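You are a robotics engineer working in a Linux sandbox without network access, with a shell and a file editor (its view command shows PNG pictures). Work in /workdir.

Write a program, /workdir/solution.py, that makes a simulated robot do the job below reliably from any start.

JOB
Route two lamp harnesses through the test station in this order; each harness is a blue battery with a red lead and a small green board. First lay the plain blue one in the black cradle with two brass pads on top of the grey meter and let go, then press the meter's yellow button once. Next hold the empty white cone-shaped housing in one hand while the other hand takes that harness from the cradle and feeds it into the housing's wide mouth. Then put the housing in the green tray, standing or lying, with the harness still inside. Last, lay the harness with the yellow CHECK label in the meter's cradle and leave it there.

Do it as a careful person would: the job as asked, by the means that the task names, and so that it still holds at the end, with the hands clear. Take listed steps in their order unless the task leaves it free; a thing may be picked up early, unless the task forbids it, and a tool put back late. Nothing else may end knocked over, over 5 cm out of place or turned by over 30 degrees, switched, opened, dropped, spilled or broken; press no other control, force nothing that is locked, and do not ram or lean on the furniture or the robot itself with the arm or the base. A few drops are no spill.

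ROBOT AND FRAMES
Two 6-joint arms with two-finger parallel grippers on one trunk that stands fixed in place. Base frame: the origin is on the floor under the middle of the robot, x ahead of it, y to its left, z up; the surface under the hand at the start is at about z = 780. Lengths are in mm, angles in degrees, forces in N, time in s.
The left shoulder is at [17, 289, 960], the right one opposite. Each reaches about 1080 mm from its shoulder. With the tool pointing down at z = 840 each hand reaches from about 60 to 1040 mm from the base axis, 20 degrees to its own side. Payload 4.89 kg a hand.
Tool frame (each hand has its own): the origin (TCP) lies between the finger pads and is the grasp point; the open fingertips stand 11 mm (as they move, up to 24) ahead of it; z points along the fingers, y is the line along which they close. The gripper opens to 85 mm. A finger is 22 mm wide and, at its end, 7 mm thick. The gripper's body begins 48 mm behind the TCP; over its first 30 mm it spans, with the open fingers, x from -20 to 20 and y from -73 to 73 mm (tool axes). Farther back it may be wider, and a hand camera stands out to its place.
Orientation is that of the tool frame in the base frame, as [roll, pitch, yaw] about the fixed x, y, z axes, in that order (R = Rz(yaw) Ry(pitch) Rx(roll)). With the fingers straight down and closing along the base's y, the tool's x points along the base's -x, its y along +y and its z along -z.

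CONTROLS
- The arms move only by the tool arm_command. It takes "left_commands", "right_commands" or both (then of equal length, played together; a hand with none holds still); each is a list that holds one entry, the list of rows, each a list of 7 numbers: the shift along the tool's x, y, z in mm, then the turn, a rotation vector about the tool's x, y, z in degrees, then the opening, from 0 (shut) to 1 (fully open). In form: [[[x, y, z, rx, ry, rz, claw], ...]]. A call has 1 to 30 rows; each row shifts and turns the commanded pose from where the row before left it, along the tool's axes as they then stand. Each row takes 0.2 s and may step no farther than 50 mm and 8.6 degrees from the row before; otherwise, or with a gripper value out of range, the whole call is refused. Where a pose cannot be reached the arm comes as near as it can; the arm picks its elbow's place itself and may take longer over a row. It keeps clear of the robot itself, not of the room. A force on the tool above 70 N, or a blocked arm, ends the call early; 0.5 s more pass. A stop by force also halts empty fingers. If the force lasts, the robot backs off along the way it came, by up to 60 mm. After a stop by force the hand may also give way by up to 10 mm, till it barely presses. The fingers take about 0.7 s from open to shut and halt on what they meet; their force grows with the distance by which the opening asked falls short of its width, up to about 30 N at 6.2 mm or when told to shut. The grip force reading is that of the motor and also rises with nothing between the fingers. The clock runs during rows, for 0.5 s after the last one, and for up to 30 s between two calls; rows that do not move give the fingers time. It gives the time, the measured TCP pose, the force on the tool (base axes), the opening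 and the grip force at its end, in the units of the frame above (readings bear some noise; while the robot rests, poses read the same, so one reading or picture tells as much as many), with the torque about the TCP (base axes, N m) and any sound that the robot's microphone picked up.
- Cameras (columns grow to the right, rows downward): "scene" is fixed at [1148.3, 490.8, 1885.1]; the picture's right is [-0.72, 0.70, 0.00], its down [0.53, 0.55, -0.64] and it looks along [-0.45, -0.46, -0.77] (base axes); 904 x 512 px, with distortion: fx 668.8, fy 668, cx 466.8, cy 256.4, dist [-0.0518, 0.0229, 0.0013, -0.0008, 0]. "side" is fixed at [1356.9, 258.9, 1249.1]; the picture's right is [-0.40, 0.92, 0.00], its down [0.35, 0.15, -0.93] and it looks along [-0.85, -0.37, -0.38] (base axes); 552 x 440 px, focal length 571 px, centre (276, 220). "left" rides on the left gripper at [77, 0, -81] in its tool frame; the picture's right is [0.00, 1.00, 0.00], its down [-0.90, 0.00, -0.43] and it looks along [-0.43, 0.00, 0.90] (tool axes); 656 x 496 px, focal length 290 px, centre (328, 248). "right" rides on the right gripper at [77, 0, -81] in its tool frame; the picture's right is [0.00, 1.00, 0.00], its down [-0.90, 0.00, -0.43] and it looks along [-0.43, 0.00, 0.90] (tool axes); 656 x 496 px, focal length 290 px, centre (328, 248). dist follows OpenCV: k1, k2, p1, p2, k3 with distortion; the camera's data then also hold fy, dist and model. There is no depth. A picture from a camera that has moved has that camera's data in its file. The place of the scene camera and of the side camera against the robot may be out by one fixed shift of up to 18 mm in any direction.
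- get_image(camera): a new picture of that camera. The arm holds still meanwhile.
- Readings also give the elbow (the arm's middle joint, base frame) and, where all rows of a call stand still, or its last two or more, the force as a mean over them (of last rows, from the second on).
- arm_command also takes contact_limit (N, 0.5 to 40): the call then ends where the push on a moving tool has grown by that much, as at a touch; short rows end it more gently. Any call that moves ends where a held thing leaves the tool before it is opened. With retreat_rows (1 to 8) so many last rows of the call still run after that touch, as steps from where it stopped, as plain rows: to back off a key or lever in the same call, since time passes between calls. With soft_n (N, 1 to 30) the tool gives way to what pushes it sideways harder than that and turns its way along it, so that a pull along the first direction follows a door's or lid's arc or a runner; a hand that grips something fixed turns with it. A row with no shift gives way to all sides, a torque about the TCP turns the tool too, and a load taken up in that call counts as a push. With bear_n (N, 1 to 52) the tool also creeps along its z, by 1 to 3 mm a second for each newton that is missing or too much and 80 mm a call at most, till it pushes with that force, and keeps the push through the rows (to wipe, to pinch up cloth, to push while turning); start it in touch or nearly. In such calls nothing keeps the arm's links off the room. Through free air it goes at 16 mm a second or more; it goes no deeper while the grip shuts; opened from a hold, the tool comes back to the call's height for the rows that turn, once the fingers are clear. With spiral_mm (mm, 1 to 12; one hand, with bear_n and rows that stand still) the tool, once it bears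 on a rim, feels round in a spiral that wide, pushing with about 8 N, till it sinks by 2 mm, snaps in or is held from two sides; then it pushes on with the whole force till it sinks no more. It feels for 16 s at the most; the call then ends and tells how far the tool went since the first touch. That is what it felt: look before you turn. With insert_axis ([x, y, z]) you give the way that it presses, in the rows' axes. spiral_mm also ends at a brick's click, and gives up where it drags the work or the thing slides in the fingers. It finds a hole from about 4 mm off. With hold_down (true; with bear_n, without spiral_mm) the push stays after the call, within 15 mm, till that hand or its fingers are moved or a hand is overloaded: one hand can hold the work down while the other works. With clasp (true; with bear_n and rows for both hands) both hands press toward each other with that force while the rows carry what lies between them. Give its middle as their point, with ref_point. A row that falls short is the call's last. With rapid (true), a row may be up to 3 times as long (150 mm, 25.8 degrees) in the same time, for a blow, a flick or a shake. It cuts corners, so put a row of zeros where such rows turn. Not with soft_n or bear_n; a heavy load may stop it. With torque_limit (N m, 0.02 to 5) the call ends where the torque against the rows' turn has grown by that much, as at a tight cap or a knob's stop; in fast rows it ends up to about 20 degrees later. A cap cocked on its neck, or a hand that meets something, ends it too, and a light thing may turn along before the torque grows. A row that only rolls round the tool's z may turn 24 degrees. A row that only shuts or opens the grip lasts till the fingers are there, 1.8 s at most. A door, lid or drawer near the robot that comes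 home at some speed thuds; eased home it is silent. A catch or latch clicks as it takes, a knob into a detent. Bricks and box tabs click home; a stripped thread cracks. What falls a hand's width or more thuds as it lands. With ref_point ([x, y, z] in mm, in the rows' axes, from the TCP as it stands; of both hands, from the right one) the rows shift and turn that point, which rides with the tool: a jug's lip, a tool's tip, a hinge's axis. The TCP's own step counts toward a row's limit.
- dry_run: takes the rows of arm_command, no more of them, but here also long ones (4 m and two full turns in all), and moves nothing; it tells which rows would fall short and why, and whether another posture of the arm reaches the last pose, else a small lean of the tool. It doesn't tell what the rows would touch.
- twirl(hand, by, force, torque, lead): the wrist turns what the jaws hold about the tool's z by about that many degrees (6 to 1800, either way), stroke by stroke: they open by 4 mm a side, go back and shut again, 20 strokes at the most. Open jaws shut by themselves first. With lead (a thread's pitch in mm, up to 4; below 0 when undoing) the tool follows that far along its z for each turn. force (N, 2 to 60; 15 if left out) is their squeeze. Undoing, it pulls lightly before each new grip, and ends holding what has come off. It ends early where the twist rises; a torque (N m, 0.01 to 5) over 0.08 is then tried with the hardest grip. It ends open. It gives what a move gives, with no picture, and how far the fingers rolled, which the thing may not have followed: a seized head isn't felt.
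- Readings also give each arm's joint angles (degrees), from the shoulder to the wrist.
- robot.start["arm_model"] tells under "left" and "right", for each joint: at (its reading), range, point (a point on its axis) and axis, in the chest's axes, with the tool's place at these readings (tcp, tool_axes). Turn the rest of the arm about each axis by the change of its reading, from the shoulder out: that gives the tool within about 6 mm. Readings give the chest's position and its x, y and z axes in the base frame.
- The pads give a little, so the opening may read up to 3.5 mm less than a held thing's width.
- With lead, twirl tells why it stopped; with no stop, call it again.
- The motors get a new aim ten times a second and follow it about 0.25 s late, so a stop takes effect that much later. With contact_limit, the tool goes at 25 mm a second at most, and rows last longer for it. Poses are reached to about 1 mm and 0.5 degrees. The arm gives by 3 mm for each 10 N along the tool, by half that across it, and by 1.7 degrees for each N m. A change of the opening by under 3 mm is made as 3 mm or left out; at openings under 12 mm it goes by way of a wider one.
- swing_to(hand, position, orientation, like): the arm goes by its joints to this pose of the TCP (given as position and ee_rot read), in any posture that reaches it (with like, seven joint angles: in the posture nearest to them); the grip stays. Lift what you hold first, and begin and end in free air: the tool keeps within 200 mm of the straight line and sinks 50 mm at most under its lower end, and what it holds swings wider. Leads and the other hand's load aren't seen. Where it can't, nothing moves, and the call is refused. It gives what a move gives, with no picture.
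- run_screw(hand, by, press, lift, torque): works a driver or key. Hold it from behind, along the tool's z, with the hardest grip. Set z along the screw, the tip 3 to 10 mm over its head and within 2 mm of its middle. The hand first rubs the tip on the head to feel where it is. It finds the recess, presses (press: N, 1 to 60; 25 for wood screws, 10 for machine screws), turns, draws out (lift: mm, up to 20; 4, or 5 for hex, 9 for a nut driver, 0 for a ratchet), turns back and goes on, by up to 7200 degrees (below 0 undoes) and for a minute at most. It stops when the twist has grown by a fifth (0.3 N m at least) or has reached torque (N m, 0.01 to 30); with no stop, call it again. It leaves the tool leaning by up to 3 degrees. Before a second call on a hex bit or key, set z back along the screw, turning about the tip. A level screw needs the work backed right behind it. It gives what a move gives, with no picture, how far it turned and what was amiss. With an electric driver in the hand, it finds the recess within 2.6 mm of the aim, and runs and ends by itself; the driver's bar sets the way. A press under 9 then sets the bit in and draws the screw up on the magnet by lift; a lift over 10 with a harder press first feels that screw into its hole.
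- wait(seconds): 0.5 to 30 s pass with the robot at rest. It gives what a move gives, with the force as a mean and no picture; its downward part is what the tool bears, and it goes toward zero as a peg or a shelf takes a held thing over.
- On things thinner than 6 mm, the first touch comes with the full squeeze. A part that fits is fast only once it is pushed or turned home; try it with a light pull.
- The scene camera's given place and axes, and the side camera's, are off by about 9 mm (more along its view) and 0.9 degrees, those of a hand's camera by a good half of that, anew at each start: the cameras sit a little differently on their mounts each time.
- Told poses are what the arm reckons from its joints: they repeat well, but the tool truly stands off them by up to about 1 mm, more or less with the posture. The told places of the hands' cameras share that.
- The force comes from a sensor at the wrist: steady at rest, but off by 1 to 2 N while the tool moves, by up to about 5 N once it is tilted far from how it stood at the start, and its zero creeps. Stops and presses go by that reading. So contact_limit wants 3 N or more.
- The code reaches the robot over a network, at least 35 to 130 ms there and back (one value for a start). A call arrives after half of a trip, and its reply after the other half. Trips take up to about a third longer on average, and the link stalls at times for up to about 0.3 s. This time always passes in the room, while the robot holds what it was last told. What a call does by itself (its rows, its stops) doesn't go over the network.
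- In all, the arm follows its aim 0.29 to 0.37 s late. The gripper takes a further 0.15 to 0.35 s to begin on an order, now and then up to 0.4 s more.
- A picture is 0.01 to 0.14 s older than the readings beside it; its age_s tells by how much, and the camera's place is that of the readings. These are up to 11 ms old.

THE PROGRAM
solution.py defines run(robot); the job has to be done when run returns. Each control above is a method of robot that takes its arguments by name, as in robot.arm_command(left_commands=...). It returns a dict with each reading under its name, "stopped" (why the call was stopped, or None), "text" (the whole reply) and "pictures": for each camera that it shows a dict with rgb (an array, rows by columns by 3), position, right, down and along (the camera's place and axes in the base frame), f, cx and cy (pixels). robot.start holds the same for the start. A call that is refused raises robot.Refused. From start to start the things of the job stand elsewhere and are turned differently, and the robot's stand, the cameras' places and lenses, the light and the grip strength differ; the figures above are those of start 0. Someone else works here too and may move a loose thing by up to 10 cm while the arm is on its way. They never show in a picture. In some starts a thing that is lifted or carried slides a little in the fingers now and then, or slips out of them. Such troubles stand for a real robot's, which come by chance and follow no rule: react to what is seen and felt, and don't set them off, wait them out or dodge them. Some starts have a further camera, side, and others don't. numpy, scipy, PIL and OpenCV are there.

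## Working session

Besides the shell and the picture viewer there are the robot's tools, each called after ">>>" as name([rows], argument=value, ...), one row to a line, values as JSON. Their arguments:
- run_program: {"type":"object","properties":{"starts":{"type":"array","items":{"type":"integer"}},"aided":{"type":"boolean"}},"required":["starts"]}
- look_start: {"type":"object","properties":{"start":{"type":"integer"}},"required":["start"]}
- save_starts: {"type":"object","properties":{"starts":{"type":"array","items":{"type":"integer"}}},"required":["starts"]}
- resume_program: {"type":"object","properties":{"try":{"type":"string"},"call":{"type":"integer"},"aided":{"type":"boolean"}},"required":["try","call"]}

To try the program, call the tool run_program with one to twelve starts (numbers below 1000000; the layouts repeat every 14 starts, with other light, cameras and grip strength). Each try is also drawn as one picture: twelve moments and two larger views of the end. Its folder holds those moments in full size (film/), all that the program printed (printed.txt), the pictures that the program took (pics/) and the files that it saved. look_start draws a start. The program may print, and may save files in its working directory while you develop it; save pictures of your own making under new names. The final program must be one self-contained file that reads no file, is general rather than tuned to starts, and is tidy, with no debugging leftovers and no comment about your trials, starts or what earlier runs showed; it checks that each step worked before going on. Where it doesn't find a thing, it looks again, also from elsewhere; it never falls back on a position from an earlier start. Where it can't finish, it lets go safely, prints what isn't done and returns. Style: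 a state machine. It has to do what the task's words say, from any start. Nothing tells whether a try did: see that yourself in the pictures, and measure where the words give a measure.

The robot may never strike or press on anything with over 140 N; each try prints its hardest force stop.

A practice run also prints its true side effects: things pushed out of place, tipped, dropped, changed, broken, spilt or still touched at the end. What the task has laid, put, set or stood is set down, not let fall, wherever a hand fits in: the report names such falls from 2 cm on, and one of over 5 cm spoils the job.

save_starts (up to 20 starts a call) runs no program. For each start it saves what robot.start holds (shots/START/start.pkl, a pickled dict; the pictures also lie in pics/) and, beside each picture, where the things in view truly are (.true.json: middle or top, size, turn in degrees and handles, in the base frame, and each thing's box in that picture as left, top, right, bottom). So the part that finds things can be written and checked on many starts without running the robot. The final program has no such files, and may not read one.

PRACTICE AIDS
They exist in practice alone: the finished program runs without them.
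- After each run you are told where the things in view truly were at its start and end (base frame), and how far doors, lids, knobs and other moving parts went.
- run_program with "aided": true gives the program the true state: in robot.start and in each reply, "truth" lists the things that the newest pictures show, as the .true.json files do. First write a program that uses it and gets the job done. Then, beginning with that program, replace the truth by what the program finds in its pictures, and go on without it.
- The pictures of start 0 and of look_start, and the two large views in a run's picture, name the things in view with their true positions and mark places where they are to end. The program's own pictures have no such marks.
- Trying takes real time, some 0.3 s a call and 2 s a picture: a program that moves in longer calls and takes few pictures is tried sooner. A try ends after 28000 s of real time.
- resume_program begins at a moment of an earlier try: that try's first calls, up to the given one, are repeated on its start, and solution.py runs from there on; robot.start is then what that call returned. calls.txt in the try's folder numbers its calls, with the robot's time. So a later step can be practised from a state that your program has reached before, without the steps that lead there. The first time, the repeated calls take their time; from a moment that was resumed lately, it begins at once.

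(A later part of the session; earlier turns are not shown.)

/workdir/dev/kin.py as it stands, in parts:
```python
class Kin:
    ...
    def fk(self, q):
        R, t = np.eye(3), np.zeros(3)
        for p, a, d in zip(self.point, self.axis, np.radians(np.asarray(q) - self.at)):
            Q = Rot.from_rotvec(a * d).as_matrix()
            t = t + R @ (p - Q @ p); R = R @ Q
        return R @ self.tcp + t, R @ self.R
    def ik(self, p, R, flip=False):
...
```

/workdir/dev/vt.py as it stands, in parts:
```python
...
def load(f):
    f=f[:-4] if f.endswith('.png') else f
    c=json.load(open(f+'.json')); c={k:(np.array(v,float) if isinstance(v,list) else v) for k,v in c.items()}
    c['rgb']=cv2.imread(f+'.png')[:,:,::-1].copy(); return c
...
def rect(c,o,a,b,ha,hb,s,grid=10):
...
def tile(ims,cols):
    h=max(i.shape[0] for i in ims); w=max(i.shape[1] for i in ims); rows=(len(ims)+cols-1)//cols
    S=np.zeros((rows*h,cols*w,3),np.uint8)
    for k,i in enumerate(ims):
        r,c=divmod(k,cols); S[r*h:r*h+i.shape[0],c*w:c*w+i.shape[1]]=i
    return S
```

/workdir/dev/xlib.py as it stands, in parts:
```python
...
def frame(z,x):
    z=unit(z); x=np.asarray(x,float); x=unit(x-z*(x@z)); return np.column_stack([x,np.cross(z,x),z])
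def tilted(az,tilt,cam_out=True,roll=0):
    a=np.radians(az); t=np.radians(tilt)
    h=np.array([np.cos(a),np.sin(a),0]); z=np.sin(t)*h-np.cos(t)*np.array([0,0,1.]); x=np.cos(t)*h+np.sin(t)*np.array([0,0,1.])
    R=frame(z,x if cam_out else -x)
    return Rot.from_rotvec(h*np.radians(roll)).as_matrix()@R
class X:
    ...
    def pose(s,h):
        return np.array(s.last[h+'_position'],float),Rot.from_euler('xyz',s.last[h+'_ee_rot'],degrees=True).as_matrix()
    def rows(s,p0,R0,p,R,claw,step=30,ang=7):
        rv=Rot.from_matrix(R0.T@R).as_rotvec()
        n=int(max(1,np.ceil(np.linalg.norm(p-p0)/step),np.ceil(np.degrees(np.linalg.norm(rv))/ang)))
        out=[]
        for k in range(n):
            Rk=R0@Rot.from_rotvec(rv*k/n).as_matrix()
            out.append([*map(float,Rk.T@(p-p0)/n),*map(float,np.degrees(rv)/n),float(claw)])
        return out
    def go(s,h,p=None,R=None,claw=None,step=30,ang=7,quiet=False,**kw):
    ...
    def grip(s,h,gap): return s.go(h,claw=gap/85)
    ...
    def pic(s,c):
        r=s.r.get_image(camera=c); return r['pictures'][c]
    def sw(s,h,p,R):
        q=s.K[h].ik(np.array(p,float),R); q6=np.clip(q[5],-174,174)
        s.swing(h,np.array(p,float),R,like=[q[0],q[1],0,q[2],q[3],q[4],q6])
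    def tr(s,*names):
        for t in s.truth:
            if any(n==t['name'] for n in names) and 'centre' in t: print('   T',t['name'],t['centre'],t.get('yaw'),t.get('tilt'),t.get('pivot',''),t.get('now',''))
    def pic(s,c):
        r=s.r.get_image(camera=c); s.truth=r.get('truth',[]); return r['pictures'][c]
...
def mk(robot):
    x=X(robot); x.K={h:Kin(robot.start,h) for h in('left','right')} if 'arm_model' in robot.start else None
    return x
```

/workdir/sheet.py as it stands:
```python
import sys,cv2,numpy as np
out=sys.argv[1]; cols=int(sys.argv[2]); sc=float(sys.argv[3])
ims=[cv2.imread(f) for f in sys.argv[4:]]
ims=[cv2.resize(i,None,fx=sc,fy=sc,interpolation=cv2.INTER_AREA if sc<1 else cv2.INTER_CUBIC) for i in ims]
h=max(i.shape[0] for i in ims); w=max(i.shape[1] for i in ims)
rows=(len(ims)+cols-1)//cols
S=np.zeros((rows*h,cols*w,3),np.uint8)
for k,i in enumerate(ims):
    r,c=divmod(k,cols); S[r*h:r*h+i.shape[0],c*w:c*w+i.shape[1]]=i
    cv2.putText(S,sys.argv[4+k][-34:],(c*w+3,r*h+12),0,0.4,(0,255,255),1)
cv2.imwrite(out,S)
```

View /workdir/v/a.png

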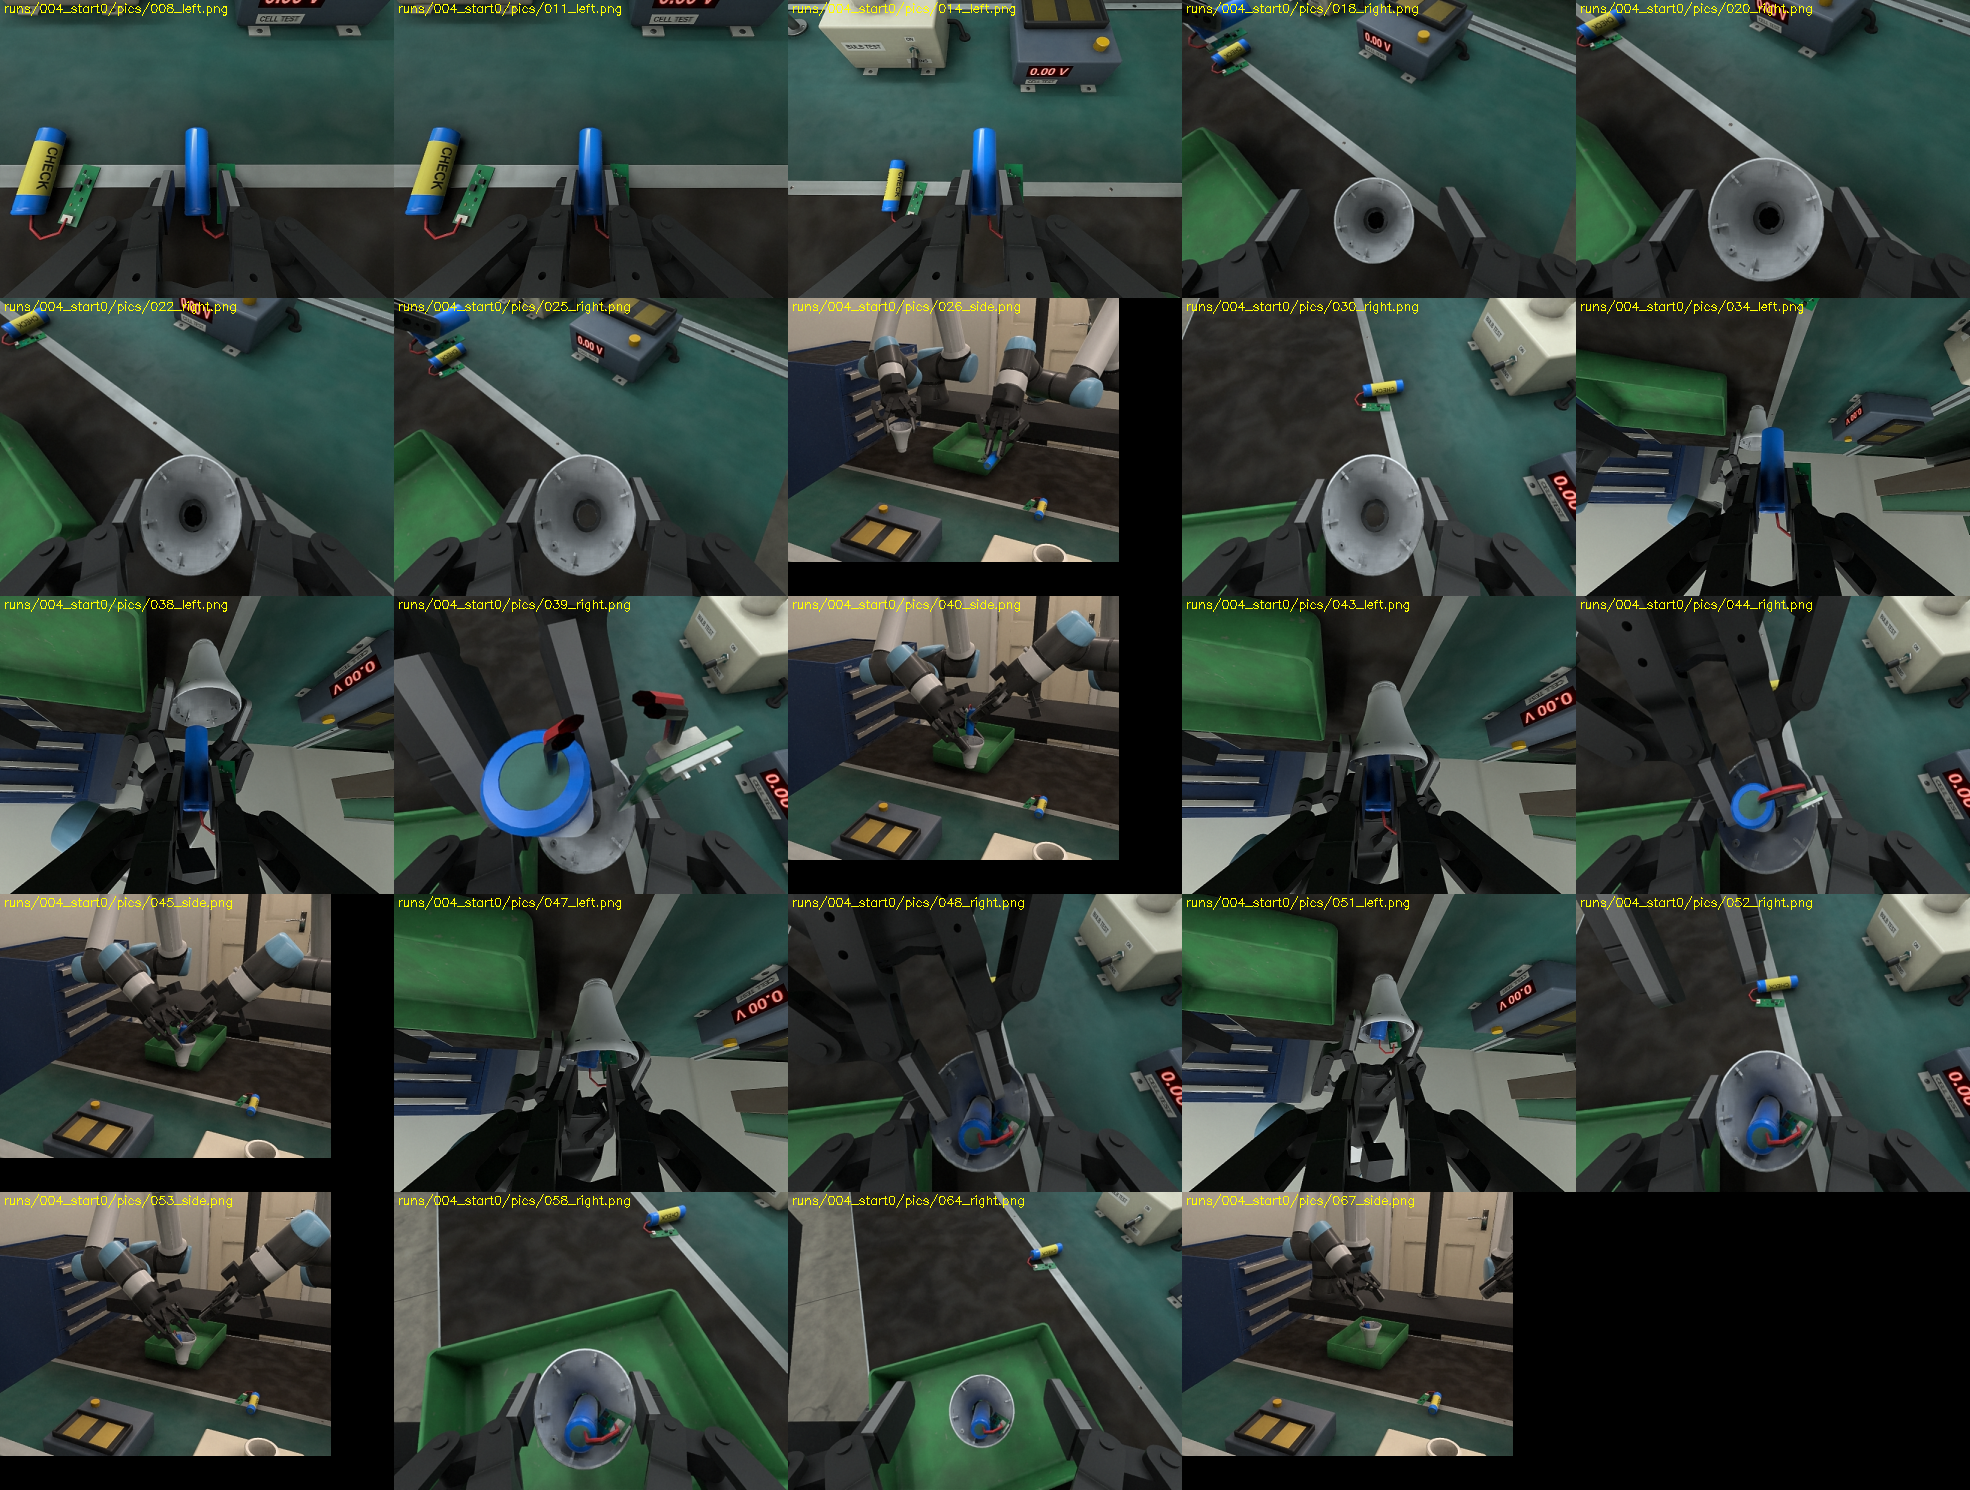

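```bash
cd /workdir; python3 - <<'E'
import sys; sys.path.insert(0,'dev')
from vt import *
ims=[]
for f in ['shots/0/pics/000_left','shots/9/pics/000_left','shots/12/pics/000_right','shots/8/pics/000_right']:
    c=load(f); im=c['rgb'][:,:,::-1].astype(np.float32)/255
    im=(im**0.55*255).astype(np.uint8)
    ims.append(cv2.resize(np.hstack([im[280:496,110:260],im[280:496,400:550]]),None,fx=3,fy=3,interpolation=cv2.INTER_CUBIC))
cv2.imwrite('v/a.png',tile(ims,2))
E
```

```text
(no output)
```

View /workdir/v/a.png

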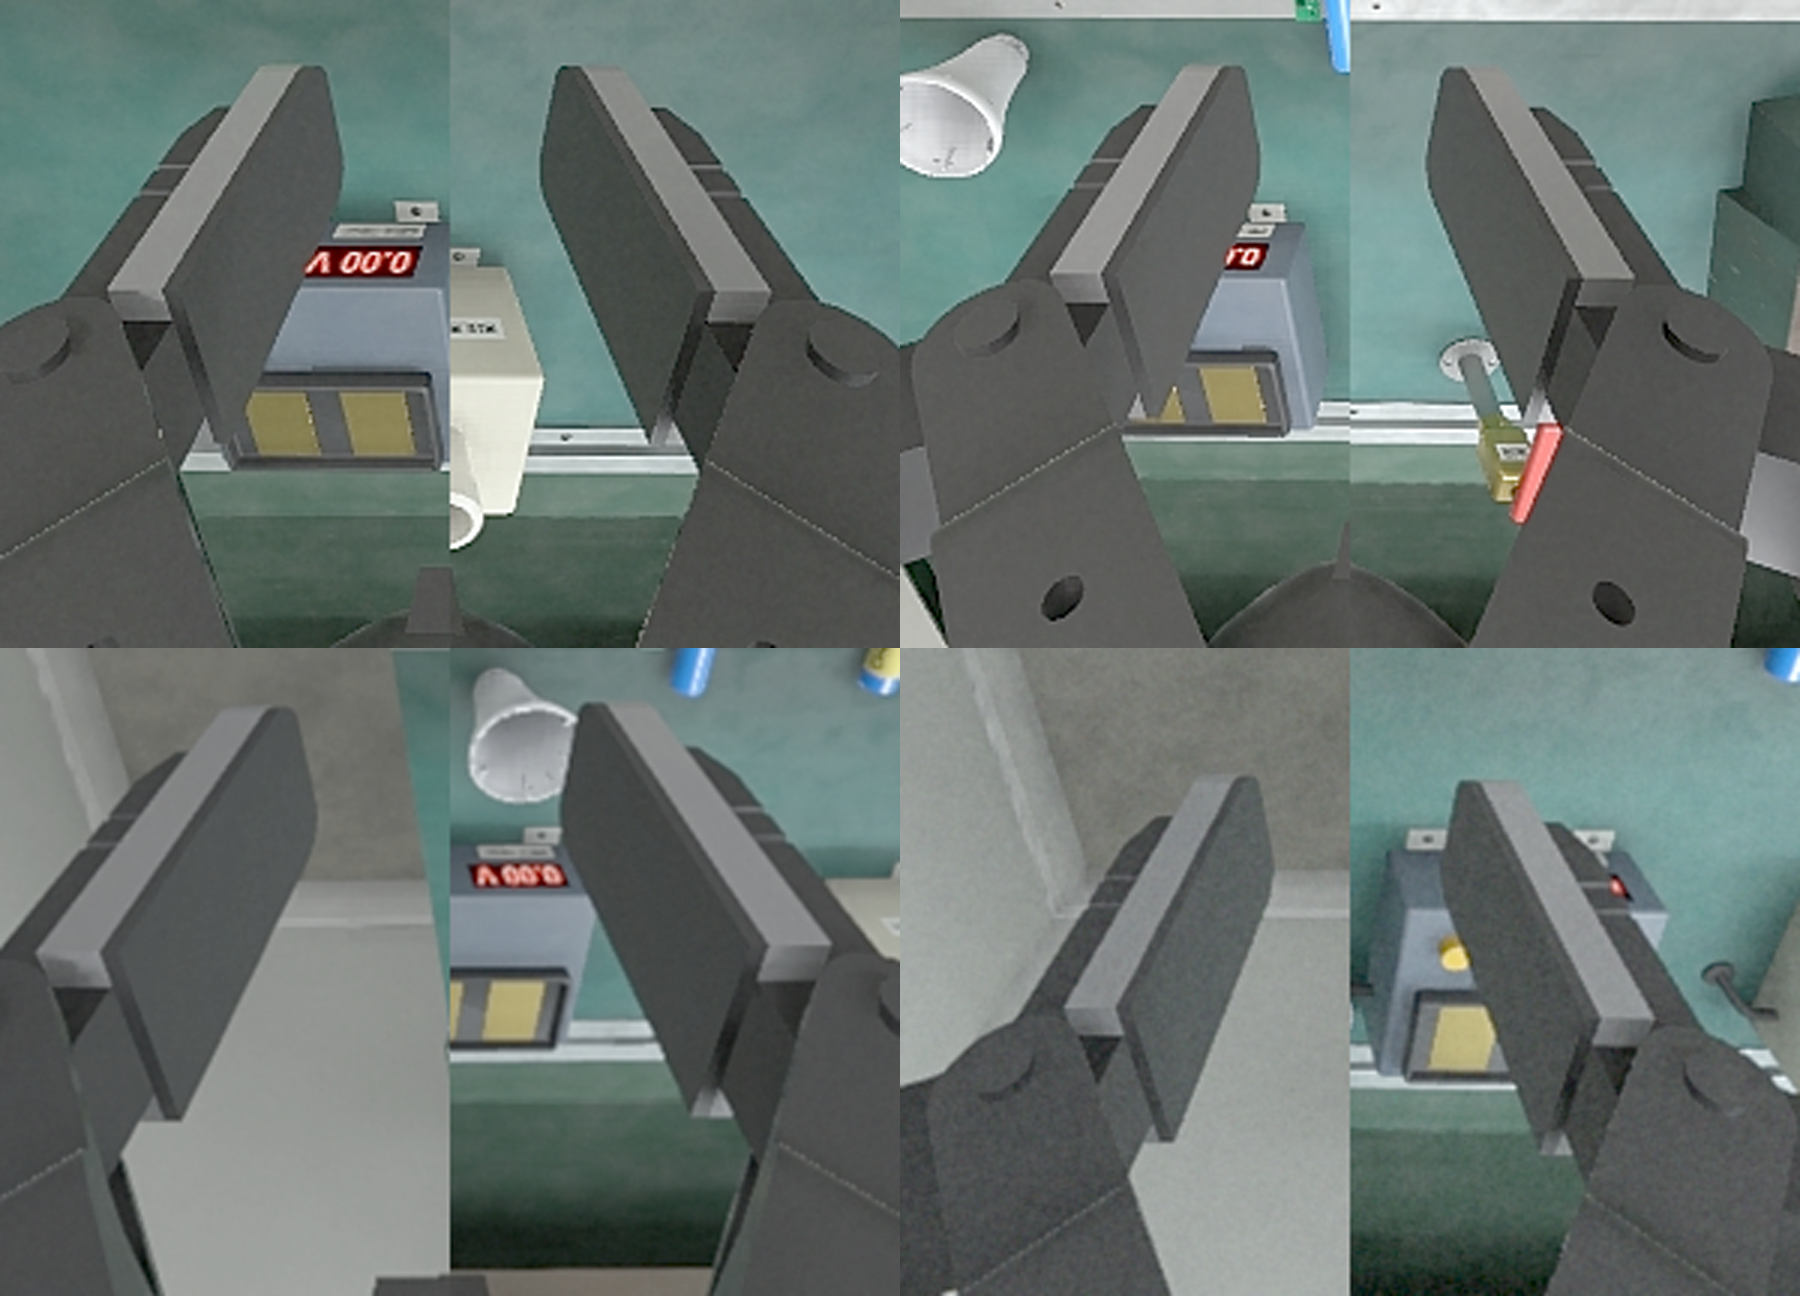

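```bash
cd /workdir; python3 - <<'E'
import sys; sys.path.insert(0,'dev')
from vt import *
exec(open('dev/xlib.py').read())
ims=[]
# side views of the left gripper, rectified into its own x-z plane
for f,p,R in [('runs/003_start0/pics/037_right',[697.5,50,885.8],tilted(0,45,True)),('runs/003_start0/pics/044_right',[668.3,50,936.1],tilted(0,-45,True))]:
    c=load(f); c['rgb']=((c['rgb']/255.)**0.55*255).astype(np.uint8); p=np.array(p)
    ims.append(rect(c,p-R[:,2]*100,-R[:,0],R[:,2],130,150,3))
c=load('shots/0/pics/000_side'); c['rgb']=((c['rgb']/255.)**0.6*255).astype(np.uint8)
ims.append(rect(c,[547.9,117.4,1173.9],[0,1,0],[0,0,-1],100,150,3))
cv2.imwrite('v/a.png',tile(ims,3))
E
```

```text
(no output)
```

View /workdir/v/a.png

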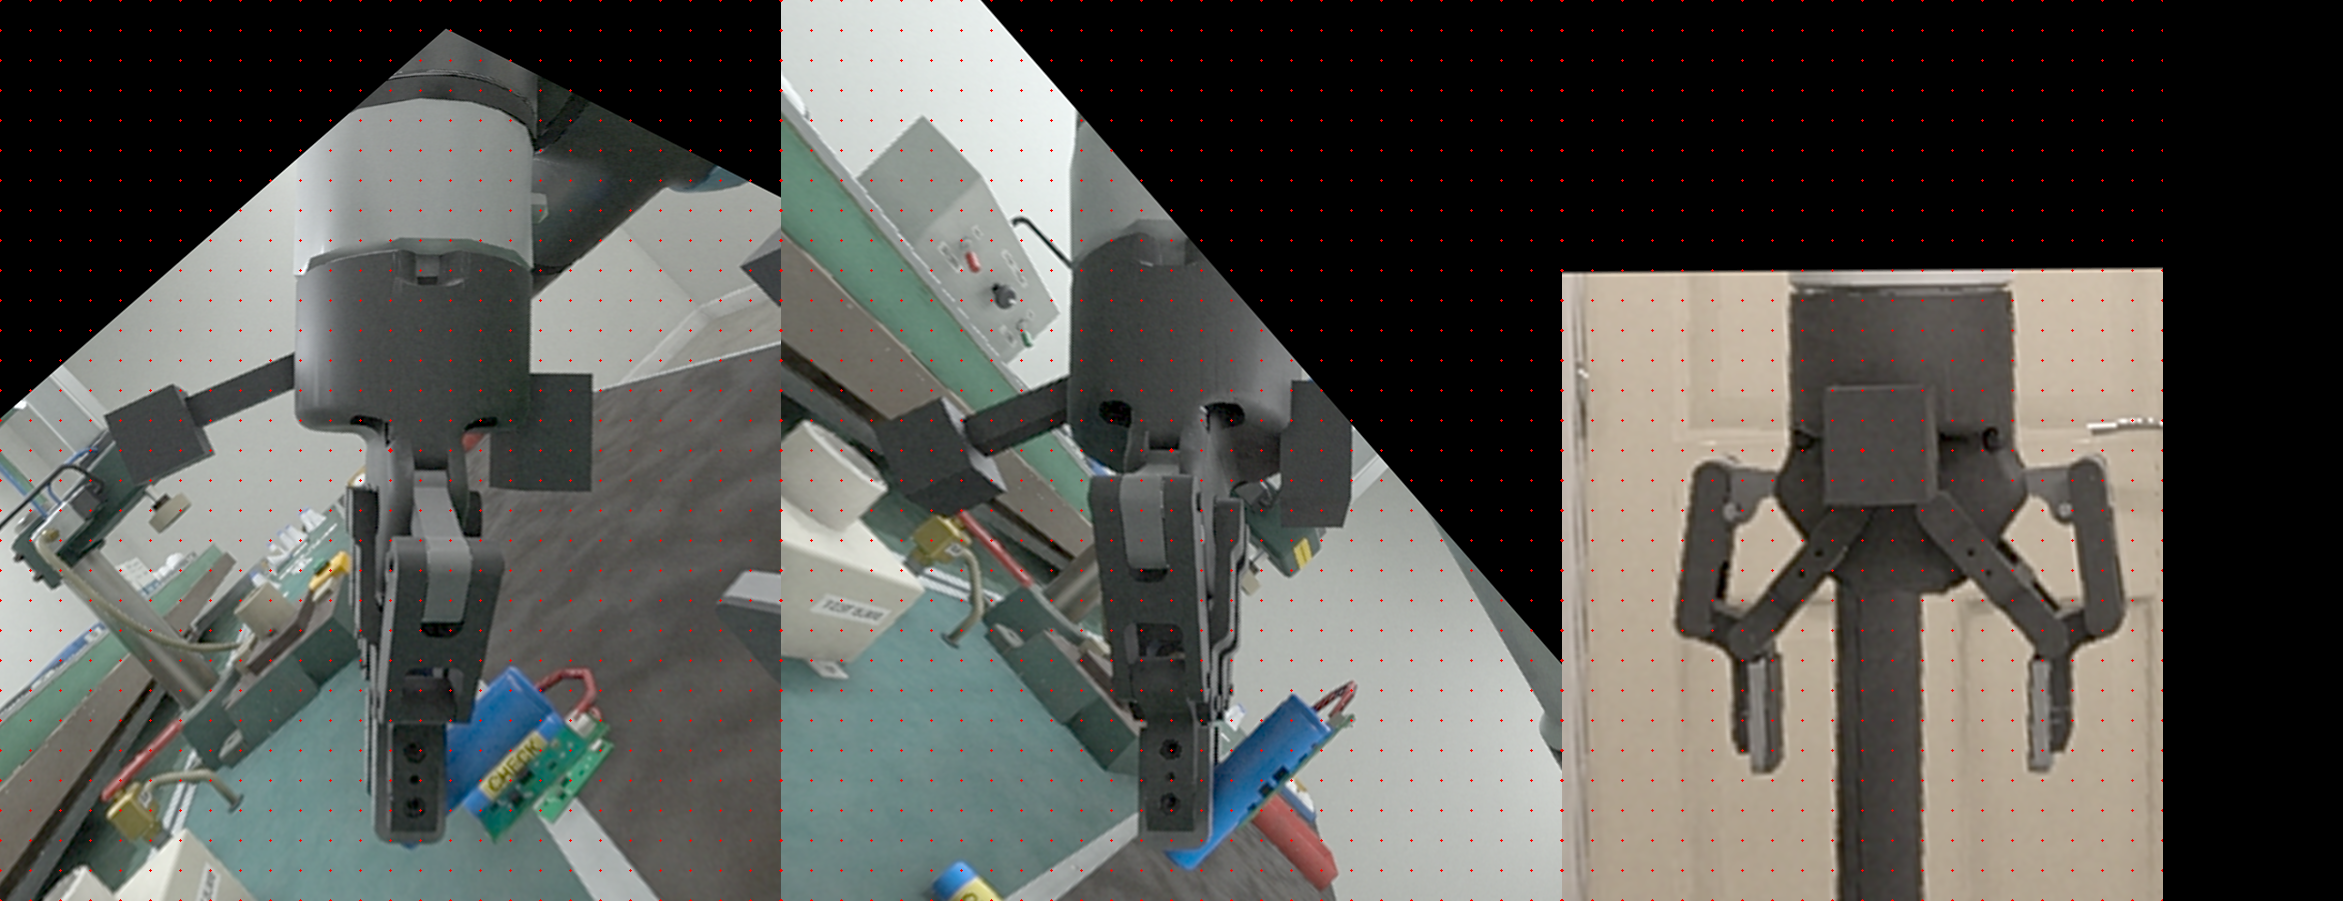

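```bash
cd /workdir; cat > dev/e4.py <<'E'
def run(robot):
    x=mk(robot)
    B=np.array([738,100,789.]); CR=np.array([1005,-20,836.]); BT=np.array([932,-65,835.])
    x.go('right',[500,-350,1100],quiet=True)
    R=tilted(0,45,True); z=R[:,2]
    x.go('left',claw=32/85,quiet=True)
    x.sw('left',[600,150,1000],R)
    C=B+[-18,0,-5]; p=C-23.3*z+11*R[:,0]
    x.go('left',p+[0,0,60],R,quiet=True); x.go('left',p+[0,0,8],R,quiet=True); x.go('left',p-[0,0,5],R,contact_limit=3,step=1.5,quiet=True)
    x.go('left',x.pose('left')[0]+[0,0,.7],R,quiet=True); pg=x.pose('left')[0]
    x.grip('left',0)
    x.go('left',p+[0,0,130],R,step=15,quiet=True)
    cb=R.T@(B-pg)
    Rl=tilted(-60,45,True); pl=CR+[0,0,9]-Rl@cb
    x.sw('left',pl+[0,0,80],Rl); x.pic('left'); x.tr('battery')
    x.go('left',pl+[0,0,10],Rl,quiet=True); x.go('left',pl-[0,0,5],Rl,contact_limit=3,step=1.5); x.pic('left'); x.tr('battery')
    x.go('left',x.pose('left')[0]+[0,0,.7],Rl,quiet=True)
    x.grip('left',28); x.go('left',pl+[0,0,60],Rl,step=10); x.pic('left'); x.tr('battery','driver board')
    Rb=tilted(-35,35,True); x.grip('left',0)
    pb=BT-24*Rb[:,2]+11*Rb[:,0]
    x.go('left',pb+[0,0,70],Rb); x.pic('left'); x.go('left',pb+[0,0,12],Rb);  x.pic('left')
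    for d in (7,6,5,4,3,2,1,0,-1,-2,-3):
        r=x.go('left',pb+[0,0,d],Rb,quiet=True); x.pic('left'); print(d,x.pose('left')[0]-pb,r['left_force'],[t['now'] for t in x.truth if 'button' in t['name']],[l for l in r['text'].split('\n') if 'sound' in l or 'heard' in l or 'micro' in l])
    r=x.go('left',pb+[0,0,60],Rb); print(r['text'][-200:]); x.pic('left')
    x.go('left',pb+[-130,60,60],Rb); x.pic('left')
E
cat dev/xlib.py dev/kin.py dev/e4.py > solution.py
```

```text
(no output)
```

>>> run_program(starts=[2], aided=true)

```text
start 2: the program crashed; ended at 18 s after 10 calls; force stops 0; side effects: cell is still touched; picture: runs/005_start2/film.png
truly, at the start (base frame, mm): battery middle [738.0, 100.0, 789.0], turned -90.0 degrees; meter cradle top [1005.0, -20.0, 836.0], turned -90.0 degrees; yellow test button middle [932.0, -65.0, 835.0], slid to -0.0 (shut 0.0, open 4.0); empty housing middle [811.0, -79.0, 816.0], turned -180.0 degrees; green pass tray top [518.0, -40.0, 784.0], turned 41.0 degrees; suspect battery middle [738.0, 220.0, 789.0], turned -90.0 degrees; driver board middle [718.0, 191.0, 782.0], turned to -0.0 degrees (shut 0.0, open 170.0); green pass tray middle [518.0, -40.0, 805.0], turned 41.0 degrees; driver board middle [720.0, 77.0, 782.0], turned to -0.0 degrees (shut 0.0, open 170.0)
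truly, at the end (base frame, mm): battery middle [737.0, 100.0, 919.0], turned -89.0 degrees; meter cradle top [1005.0, -20.0, 836.0], turned -90.0 degrees; yellow test button middle [932.0, -65.0, 835.0], slid to -0.0 (shut 0.0, open 4.0); empty housing middle [811.0, -79.0, 816.0], turned -180.0 degrees; green pass tray top [518.0, -40.0, 784.0], turned 41.0 degrees; suspect battery middle [738.0, 220.0, 789.0], turned -90.0 degrees; driver board middle [720.0, 77.0, 912.0], turned to -1.7 degrees (shut 0.0, open 170.0); driver board middle [718.0, 191.0, 782.0], turned to -0.0 degrees (shut 0.0, open 170.0); tester mains switch middle [923.0, 210.0, 812.0], turned to -24.0 degrees (shut -24.0, open 24.0); green pass tray middle [518.0, -40.0, 805.0], turned 41.0 degrees
truly, parts that move: yellow test button slides from 0 (shut) to 4 (open) mm: -0 at the start, -0 to -0 on the way, -0 at the end; driver board turns from 0 (shut) to 170 (open) degrees: -0 at the start, -0 to -0 on the way, -0 at the end; driver board turns from 0 (shut) to 170 (open) degrees: -0 at the start, -1.6 to -0 on the way, -1.6 at the end; tester mains switch turns from -24 (shut) to 24 (open) degrees: -24 at the start, -24 to -24 on the way, -24 at the end; driver board turns from 0 (shut) to 170 (open) degrees: -1.3 at the start, -1.3 to -1.3 on the way, -1.3 at the end; driver board turns from 0 (shut) to 170 (open) degrees: -1.7 at the start, -1.7 to -1.7 on the way, -1.7 at the end
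swing left [ 600.  150. 1000.] err [-0.1  0.4 -0.1] q [  19.2   11.5    0.   123.   177.8  103.7 -166. ] None t 7.7
go left [711.6  99.8 808.5] err [0.  0.  0.2] 0.5 q [  20.2   45.6    0.   106.3  195.2  103.9 -165.6] F [-0.2, -4.5, 1.7] gap 18.2 24.0 stop None t 15.5
Traceback (most recent call last):
  File "solution.py", line 117, in run
    x.sw('left',pl+[0,0,80],Rl); x.pic('left'); x.tr('battery')
    ~~~~^^^^^^^^^^^^^^^^^^^^^^^
  File "solution.py", line 46, in sw
    s.swing(h,np.array(p,float),R,like=[q[0],q[1],0,q[2],q[3],q[4],q6])
    ~~~~~~~^^^^^^^^^^^^^^^^^^^^^^^^^^^^^^^^^^^^^^^^^^^^^^^^^^^^^^^^^^^^
  File "solution.py", line 39, in swing
    s.last=s.r.swing_to(hand=h,position=list(map(float,p)),orientation=list(map(float,Rot.from_matrix(R).as_euler('xyz',degrees=True))),**kw)
           ~~~~~~~~~~~~^^^^^^^^^^^^^^^^^^^^^^^^^^^^^^^^^^^^^^^^^^^^^^^^^^^^^^^^^^^^^^^^^^^^^^^^^^^^^^^^^^^^^^^^^^^^^^^^^^^^^^^^^^^^^^^^^^^^^^
Refused: it found no way there; nothing moved
```

```bash
cd /workdir; python3 - <<'E'
s=open('dev/xlib.py').read()
s=s.replace('''    def tr(s,''','''    def hy(s,h,p,R):
        K=s.K[h]; p0,R0=s.pose(h); p=np.array(p,float); q0=K.ik(p0,R0); q1=K.ik(p,R); print('hy',q0,q1)
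        n=int(max(np.abs(q1-q0).max()/6,np.linalg.norm(p-p0)/25))+2; rows=[]; pa,Ra=p0,R0
        for k in range(1,n+1):
            t=k/n; pk=p0+(p-p0)*t; Rk=frame(R0[:,2]*(1-t)+R[:,2]*t,[.3,.5,.1]); q=K.ik(pk,Rk); q[5]=q0[5]+(q1[5]-q0[5])*t
            Rk=K.fk(q)[1] if k<n else R
            rows+=s.rows(pa,Ra,pk,Rk,s.claw[h],45,8.4); pa,Ra=pk,Rk
        for k in range(0,len(rows),30):
            s.last=s.r.arm_command(**{h+'_commands':[rows[k:k+30]]})
            if s.last['stopped']: break
        print('hy',len(rows),s.pose(h)[0]-p,s.last[h+'_joint angles'],s.last['stopped'],s.last['time_s'])
    def tr(s,''')
open('dev/xlib.py','w').write(s)
E
sed -i "s/x.sw('left',pl/x.hy('left',pl/" dev/e4.py; cat dev/xlib.py dev/kin.py dev/e4.py > solution.py
```

```text
(no output)
```

>>> run_program(starts=[2], aided=true)

```text
start 2: the program ran to its end; ended at 59 s after 50 calls; force stops 0; side effects: none; picture: runs/006_start2/film.png
truly, at the start (base frame, mm): battery middle [738.0, 100.0, 789.0], turned -90.0 degrees; meter cradle top [1005.0, -20.0, 836.0], turned -90.0 degrees; yellow test button middle [932.0, -65.0, 835.0], slid to -0.0 (shut 0.0, open 4.0); empty housing middle [811.0, -79.0, 816.0], turned -180.0 degrees; green pass tray top [518.0, -40.0, 784.0], turned 41.0 degrees; suspect battery middle [738.0, 220.0, 789.0], turned -90.0 degrees; driver board middle [718.0, 191.0, 782.0], turned to -0.0 degrees (shut 0.0, open 170.0); green pass tray middle [518.0, -40.0, 805.0], turned 41.0 degrees; driver board middle [720.0, 77.0, 782.0], turned to -0.0 degrees (shut 0.0, open 170.0)
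truly, at the end (base frame, mm): battery middle [1003.0, -20.0, 845.0], turned -147.0 degrees; meter cradle top [1005.0, -20.0, 836.0], turned -90.0 degrees; yellow test button middle [932.0, -65.0, 835.0], slid to -0.0 (shut 0.0, open 4.0); empty housing middle [811.0, -79.0, 816.0], turned -180.0 degrees; green pass tray top [518.0, -40.0, 784.0], turned 41.0 degrees; suspect battery middle [738.0, 220.0, 789.0], turned -90.0 degrees; battery lead middle [964.0, -3.0, 849.0], turned to -1.1 degrees (shut 0.0, open 110.0); battery lead middle [965.0, 5.0, 849.0], turned to -12.5 degrees (shut 0.0, open 110.0); driver board middle [972.0, -22.0, 844.0], turned to 20.2 degrees (shut 0.0, open 170.0); battery lead middle [979.0, 8.0, 844.0], turned to 11.9 degrees (shut 0.0, open 110.0); driver board middle [718.0, 191.0, 782.0], turned to -0.0 degrees (shut 0.0, open 170.0); tester mains switch middle [923.0, 210.0, 812.0], turned to -24.0 degrees (shut -24.0, open 24.0); green pass tray middle [518.0, -40.0, 805.0], turned 41.0 degrees
truly, parts that move: yellow test button slides from 0 (shut) to 4 (open) mm: -0 at the start, -0 to 4 on the way, -0 at the end; driver board turns from 0 (shut) to 170 (open) degrees: -0 at the start, -0 to -0 on the way, -0 at the end; driver board turns from 0 (shut) to 170 (open) degrees: -0 at the start, -1.6 to -0 on the way, -1.6 at the end; tester mains switch turns from -24 (shut) to 24 (open) degrees: -24 at the start, -24 to -24 on the way, -24 at the end; driver board turns from 0 (shut) to 170 (open) degrees: -1.3 at the start, -1.3 to -1.3 on the way, -1.3 at the end; driver board turns from 0 (shut) to 170 (open) degrees: -1.7 at the start, -1.7 to -1.7 on the way, -1.7 at the end; driver board turns from 0 (shut) to 170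 (open) degrees: -1.7 at the start, -1.7 to -1.7 on the way, -1.7 at the end; driver board turns from 0 (shut) to 170 (open) degrees: -1.7 at the start, -1.7 to -1.7 on the way, -1.7 at the end
 0.   106.3  195.2  103.9 -165.6] F [-0.2, -4.5, 1.7] gap 18.2 24.0 stop None t 15.5
hy [  20.3   30.8  105.5  179.4  104.3 -165.1] [  9.   71.2  23.8 127.2  56.6 138.8]
hy 52 [-0.1  0.5  0.9] [9.0, 71.2, 0.0, 23.6, 126.8, 57.0, 138.7] None 30.0
   T battery [1005.0, -19.0, 925.0] -149.0 90  
go left [991.6   2.8 859.5] err [-0.3  0.   4.6] 0.2 q [  8.9  75.1   0.   27.8 135.   56.5 139. ] F [-0.2, -2.3, 4.5] gap 18.2 23.9 stop stopped in row 10 (left hand): the force on the to t 34.1
   T battery [1004.0, -20.0, 845.0] -149.0 90  
go left [991.2   2.8 864.1] err [ 0.9  0.1 -0.1] 0.2 q [  9.   75.2   0.   27.6 135.   56.9 138.7] F [-0.6, -2.4, 3.2] gap 28.1 0.0 stop None t 36.5
go left [991.6   2.8 924.5] err [-0.  -0.2  0.2] 0.2 q [  9.   71.9   0.   25.4 129.4  56.9 138.8] F [-0.4, -2.2, 3.1] gap 28.1 0.1 stop None t 38.7
   T battery [1003.0, -20.0, 845.0] -147.0 90  
   T driver board [972.0, -22.0, 844.0] None None [965.0, -7.0, 848.0] 20.2
   T driver board [718.0, 191.0, 782.0] None None [702.0, 195.0, 785.0] -0.0
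go left [991.6   2.6 924.7] err [ 0.  -0.1 -0.1] 0.0 q [  9.   71.9   0.   25.4 129.5  56.9 138.8] F [-0.5, -2.2, 3.0] gap 0.0 18.7 stop None t 40.2
go left [928.1 -62.3 931. ] err [-0.4 -0.1  0.9] 0.4 q [ 19.   62.7   0.   39.1 135.6  80.6 166.6] F [-0.7, -2.7, 2.0] gap 0.0 18.6 stop None t 41.8
go left [928.1 -62.3 873. ] err [-0.1 -0.2  0.3] 0.2 q [ 19.1  65.8   0.   41.7 141.6  80.9 167.1] F [-0.7, -2.6, 2.1] gap 0.0 18.7 stop None t 43.2
7 [-0.   0.2  6.5] [-0.3, -2.8, 2.2] [-0.0] []
6 [-0.2 -0.1  5.6] [-0.3, -2.8, 1.9] [-0.0] []
5 [0.6 0.5 5.6] [-0.8, -3.1, 1.8] [-0.0] []
4 [-0.3  0.2  4.2] [-0.1, -2.6, 3.4] [0.4] []
3 [-0.3 -0.6  2.8] [-1.0, -1.7, 4.7] [1.7] []
2 [-0.  -0.4  2.8] [-1.9, -3.0, 4.7] [1.8] []
1 [ 0.2 -0.   1.4] [-0.8, -4.2, 5.6] [3.2] ['heard: click']
0 [0.1 0.4 0.3] [-0.2, -2.5, 7.0] [4.0] []
-1 [-0.   0.5  0.2] [-0.6, -2.4, 9.7] [4.0] []
-2 [-0.   0.5  0.1] [-1.3, -1.8, 11.9] [4.0] []
-3 [-0.1  0.4  0. ] [-1.7, 1.0, 16.7] [4.0] []
go left [928.1 -62.3 921. ] err [ 0.4 -1.  -9. ] 0.5 q [ 19.2  64.    0.   39.3 136.8  81.1 166.9] F [-0.4, -2.5, 1.4] gap 0.0 19.1 stop None t 56.8
ght_elbow: [-3.0, -403.9, 1380.1]
left joints allow a turn about the tool's z of: [340.0, 0.0]
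chest position: [0.1, -0.0, 960.0]
chest axes: [[1.0, 0.0, -0.0001], [0.0, 1.0, 0.0], [0.0001, 0.0, 1.0]]
go left [798.1  -2.3 921. ] err [0.5 0.2 0.8] 0.2 q [ 17.9  42.2   0.   80.1 156.   80.4 165.9] F [0.1, -2.8, 1.7] gap 0.0 18.7 stop None t 58.6
```

```bash
cd /workdir; P=runs/006_start2/pics; python3 sheet.py v/a.png 3 0.9 $(ls $P/*.png | sed -n '5,9p;$p')
```

```text
(no output)
```

View /workdir/v/a.png

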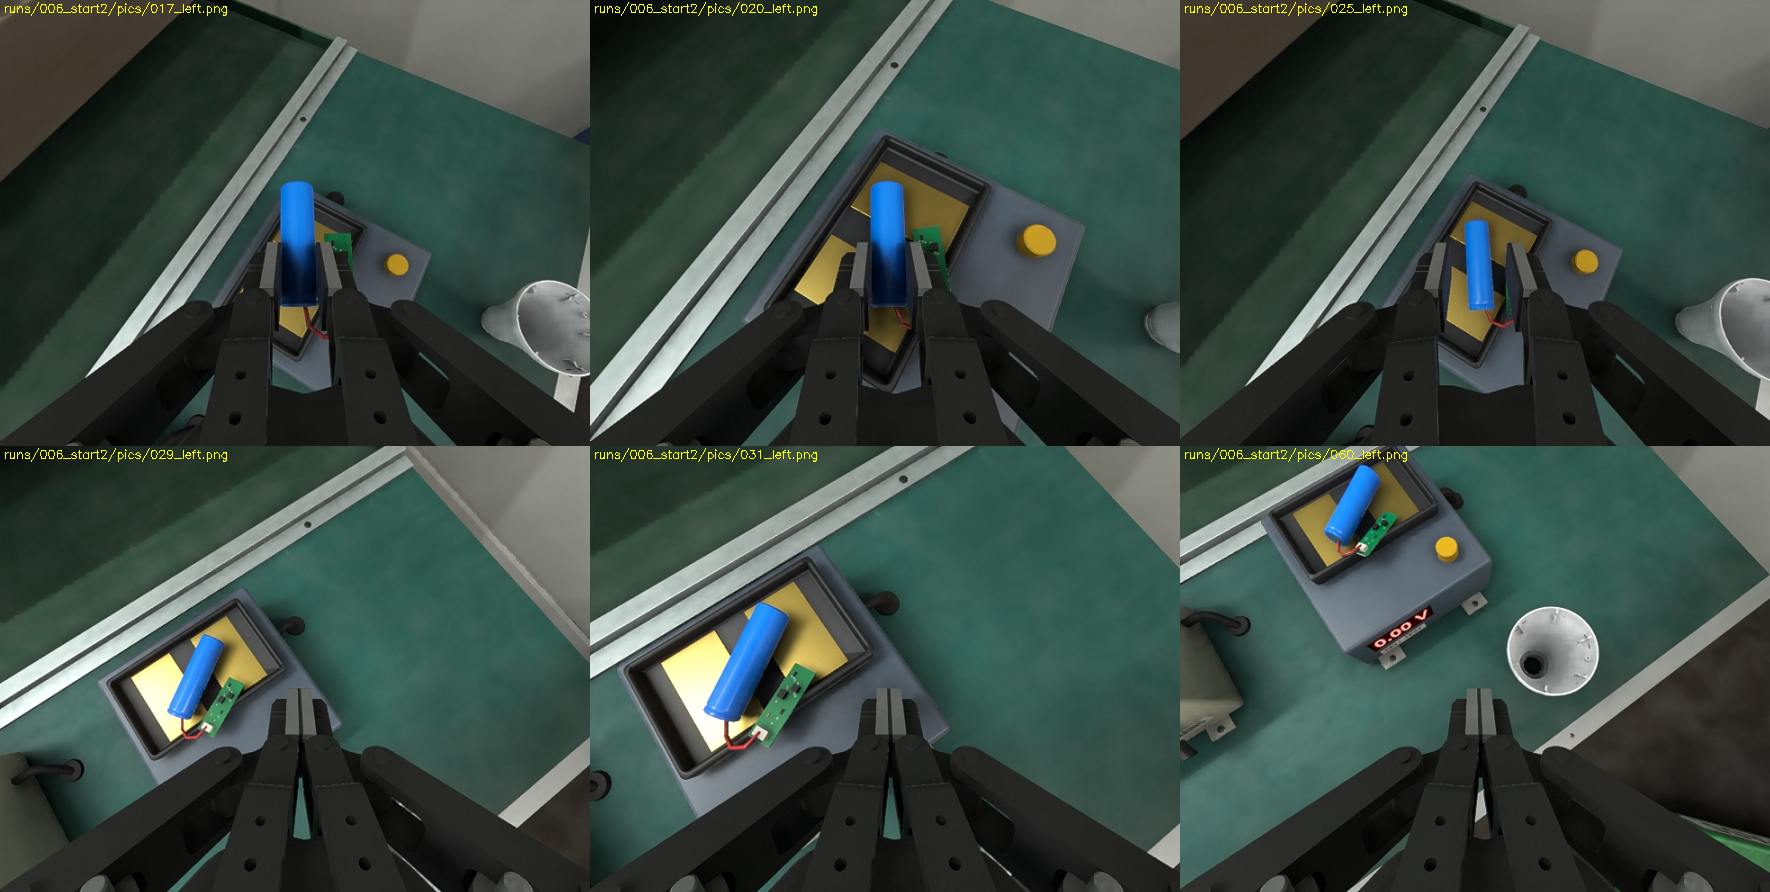

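>>> save_starts(starts=[14,15,16,17,18,19,20,21,22,23,24,25,26,27,28,29,30,31,32,33])

```text
shots/14: start.pkl, pics/000_scene.true.json, pics/000_right.true.json, pics/000_left.true.json, pics/000_side.true.json
shots/15: start.pkl, pics/000_scene.true.json, pics/000_right.true.json, pics/000_left.true.json, pics/000_side.true.json
shots/16: start.pkl, pics/000_scene.true.json, pics/000_right.true.json, pics/000_left.true.json, pics/000_side.true.json
shots/17: start.pkl, pics/000_scene.true.json, pics/000_right.true.json, pics/000_left.true.json, pics/000_side.true.json
shots/18: start.pkl, pics/000_scene.true.json, pics/000_right.true.json, pics/000_left.true.json, pics/000_side.true.json
shots/19: start.pkl, pics/000_scene.true.json, pics/000_right.true.json, pics/000_left.true.json, pics/000_side.true.json
shots/20: start.pkl, pics/000_scene.true.json, pics/000_right.true.json, pics/000_left.true.json, pics/000_side.true.json
shots/21: start.pkl, pics/000_scene.true.json, pics/000_right.true.json, pics/000_left.true.json, pics/000_side.true.json
shots/22: start.pkl, pics/000_scene.true.json, pics/000_right.true.json, pics/000_left.true.json, pics/000_side.true.json
shots/23: start.pkl, pics/000_scene.true.json, pics/000_right.true.json, pics/000_left.true.json, pics/000_side.true.json
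shots/24: start.pkl, pics/000_scene.true.json, pics/000_right.true.json, pics/000_left.true.json, pics/000_side.true.json
shots/25: start.pkl, pics/000_scene.true.json, pics/000_right.true.json, pics/000_left.true.json, pics/000_side.true.json
shots/26: start.pkl, pics/000_scene.true.json, pics/000_right.true.json, pics/000_left.true.json, pics/000_side.true.json
shots/27: start.pkl, pics/000_scene.true.json, pics/000_right.true.json, pics/000_left.true.json, pics/000_side.true.json
shots/28: start.pkl, pics/000_scene.true.json, pics/000_right.true.json, pics/000_left.true.json, pics/000_side.true.json
shots/29: start.pkl, pics/000_scene.true.json, pics/000_right.true.json, pics/000_left.true.json, pics/000_side.true.json
shots/30: start.pkl, pics/000_scene.true.json, pics/000_right.true.json, pics/000_left.true.json, pics/000_side.true.json
shots/31: start.pkl, pics/000_scene.true.json, pics/000_right.true.json, pics/000_left.true.json, pics/000_side.true.json
shots/32: start.pkl, pics/000_scene.true.json, pics/000_right.true.json, pics/000_left.true.json, pics/000_side.true.json
shots/33: start.pkl, pics/000_scene.true.json, pics/000_right.true.json, pics/000_left.true.json, pics/000_side.true.json
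```

>>> save_starts(starts=[34,35,36,37,38,39,40,41,42,43,44,45,46,47,48,49,50,51,52,53])

```text
shots/34: start.pkl, pics/000_scene.true.json, pics/000_right.true.json, pics/000_left.true.json, pics/000_side.true.json
shots/35: start.pkl, pics/000_scene.true.json, pics/000_right.true.json, pics/000_left.true.json, pics/000_side.true.json
shots/36: start.pkl, pics/000_scene.true.json, pics/000_right.true.json, pics/000_left.true.json, pics/000_side.true.json
shots/37: start.pkl, pics/000_scene.true.json, pics/000_right.true.json, pics/000_left.true.json, pics/000_side.true.json
shots/38: start.pkl, pics/000_scene.true.json, pics/000_right.true.json, pics/000_left.true.json, pics/000_side.true.json
shots/39: start.pkl, pics/000_scene.true.json, pics/000_right.true.json, pics/000_left.true.json, pics/000_side.true.json
shots/40: start.pkl, pics/000_scene.true.json, pics/000_right.true.json, pics/000_left.true.json, pics/000_side.true.json
shots/41: start.pkl, pics/000_scene.true.json, pics/000_right.true.json, pics/000_left.true.json, pics/000_side.true.json
shots/42: start.pkl, pics/000_scene.true.json, pics/000_right.true.json, pics/000_left.true.json, pics/000_side.true.json
shots/43: start.pkl, pics/000_scene.true.json, pics/000_right.true.json, pics/000_left.true.json, pics/000_side.true.json
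shots/44: start.pkl, pics/000_scene.true.json, pics/000_right.true.json, pics/000_left.true.json, pics/000_side.true.json
shots/45: start.pkl, pics/000_scene.true.json, pics/000_right.true.json, pics/000_left.true.json, pics/000_side.true.json
shots/46: start.pkl, pics/000_scene.true.json, pics/000_right.true.json, pics/000_left.true.json, pics/000_side.true.json
shots/47: start.pkl, pics/000_scene.true.json, pics/000_right.true.json, pics/000_left.true.json, pics/000_side.true.json
shots/48: start.pkl, pics/000_scene.true.json, pics/000_right.true.json, pics/000_left.true.json, pics/000_side.true.json
shots/49: start.pkl, pics/000_scene.true.json, pics/000_right.true.json, pics/000_left.true.json, pics/000_side.true.json
shots/50: start.pkl, pics/000_scene.true.json, pics/000_right.true.json, pics/000_left.true.json, pics/000_side.true.json
shots/51: start.pkl, pics/000_scene.true.json, pics/000_right.true.json, pics/000_left.true.json, pics/000_side.true.json
shots/52: start.pkl, pics/000_scene.true.json, pics/000_right.true.json, pics/000_left.true.json, pics/000_side.true.json
shots/53: start.pkl, pics/000_scene.true.json, pics/000_right.true.json, pics/000_left.true.json, pics/000_side.true.json
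```

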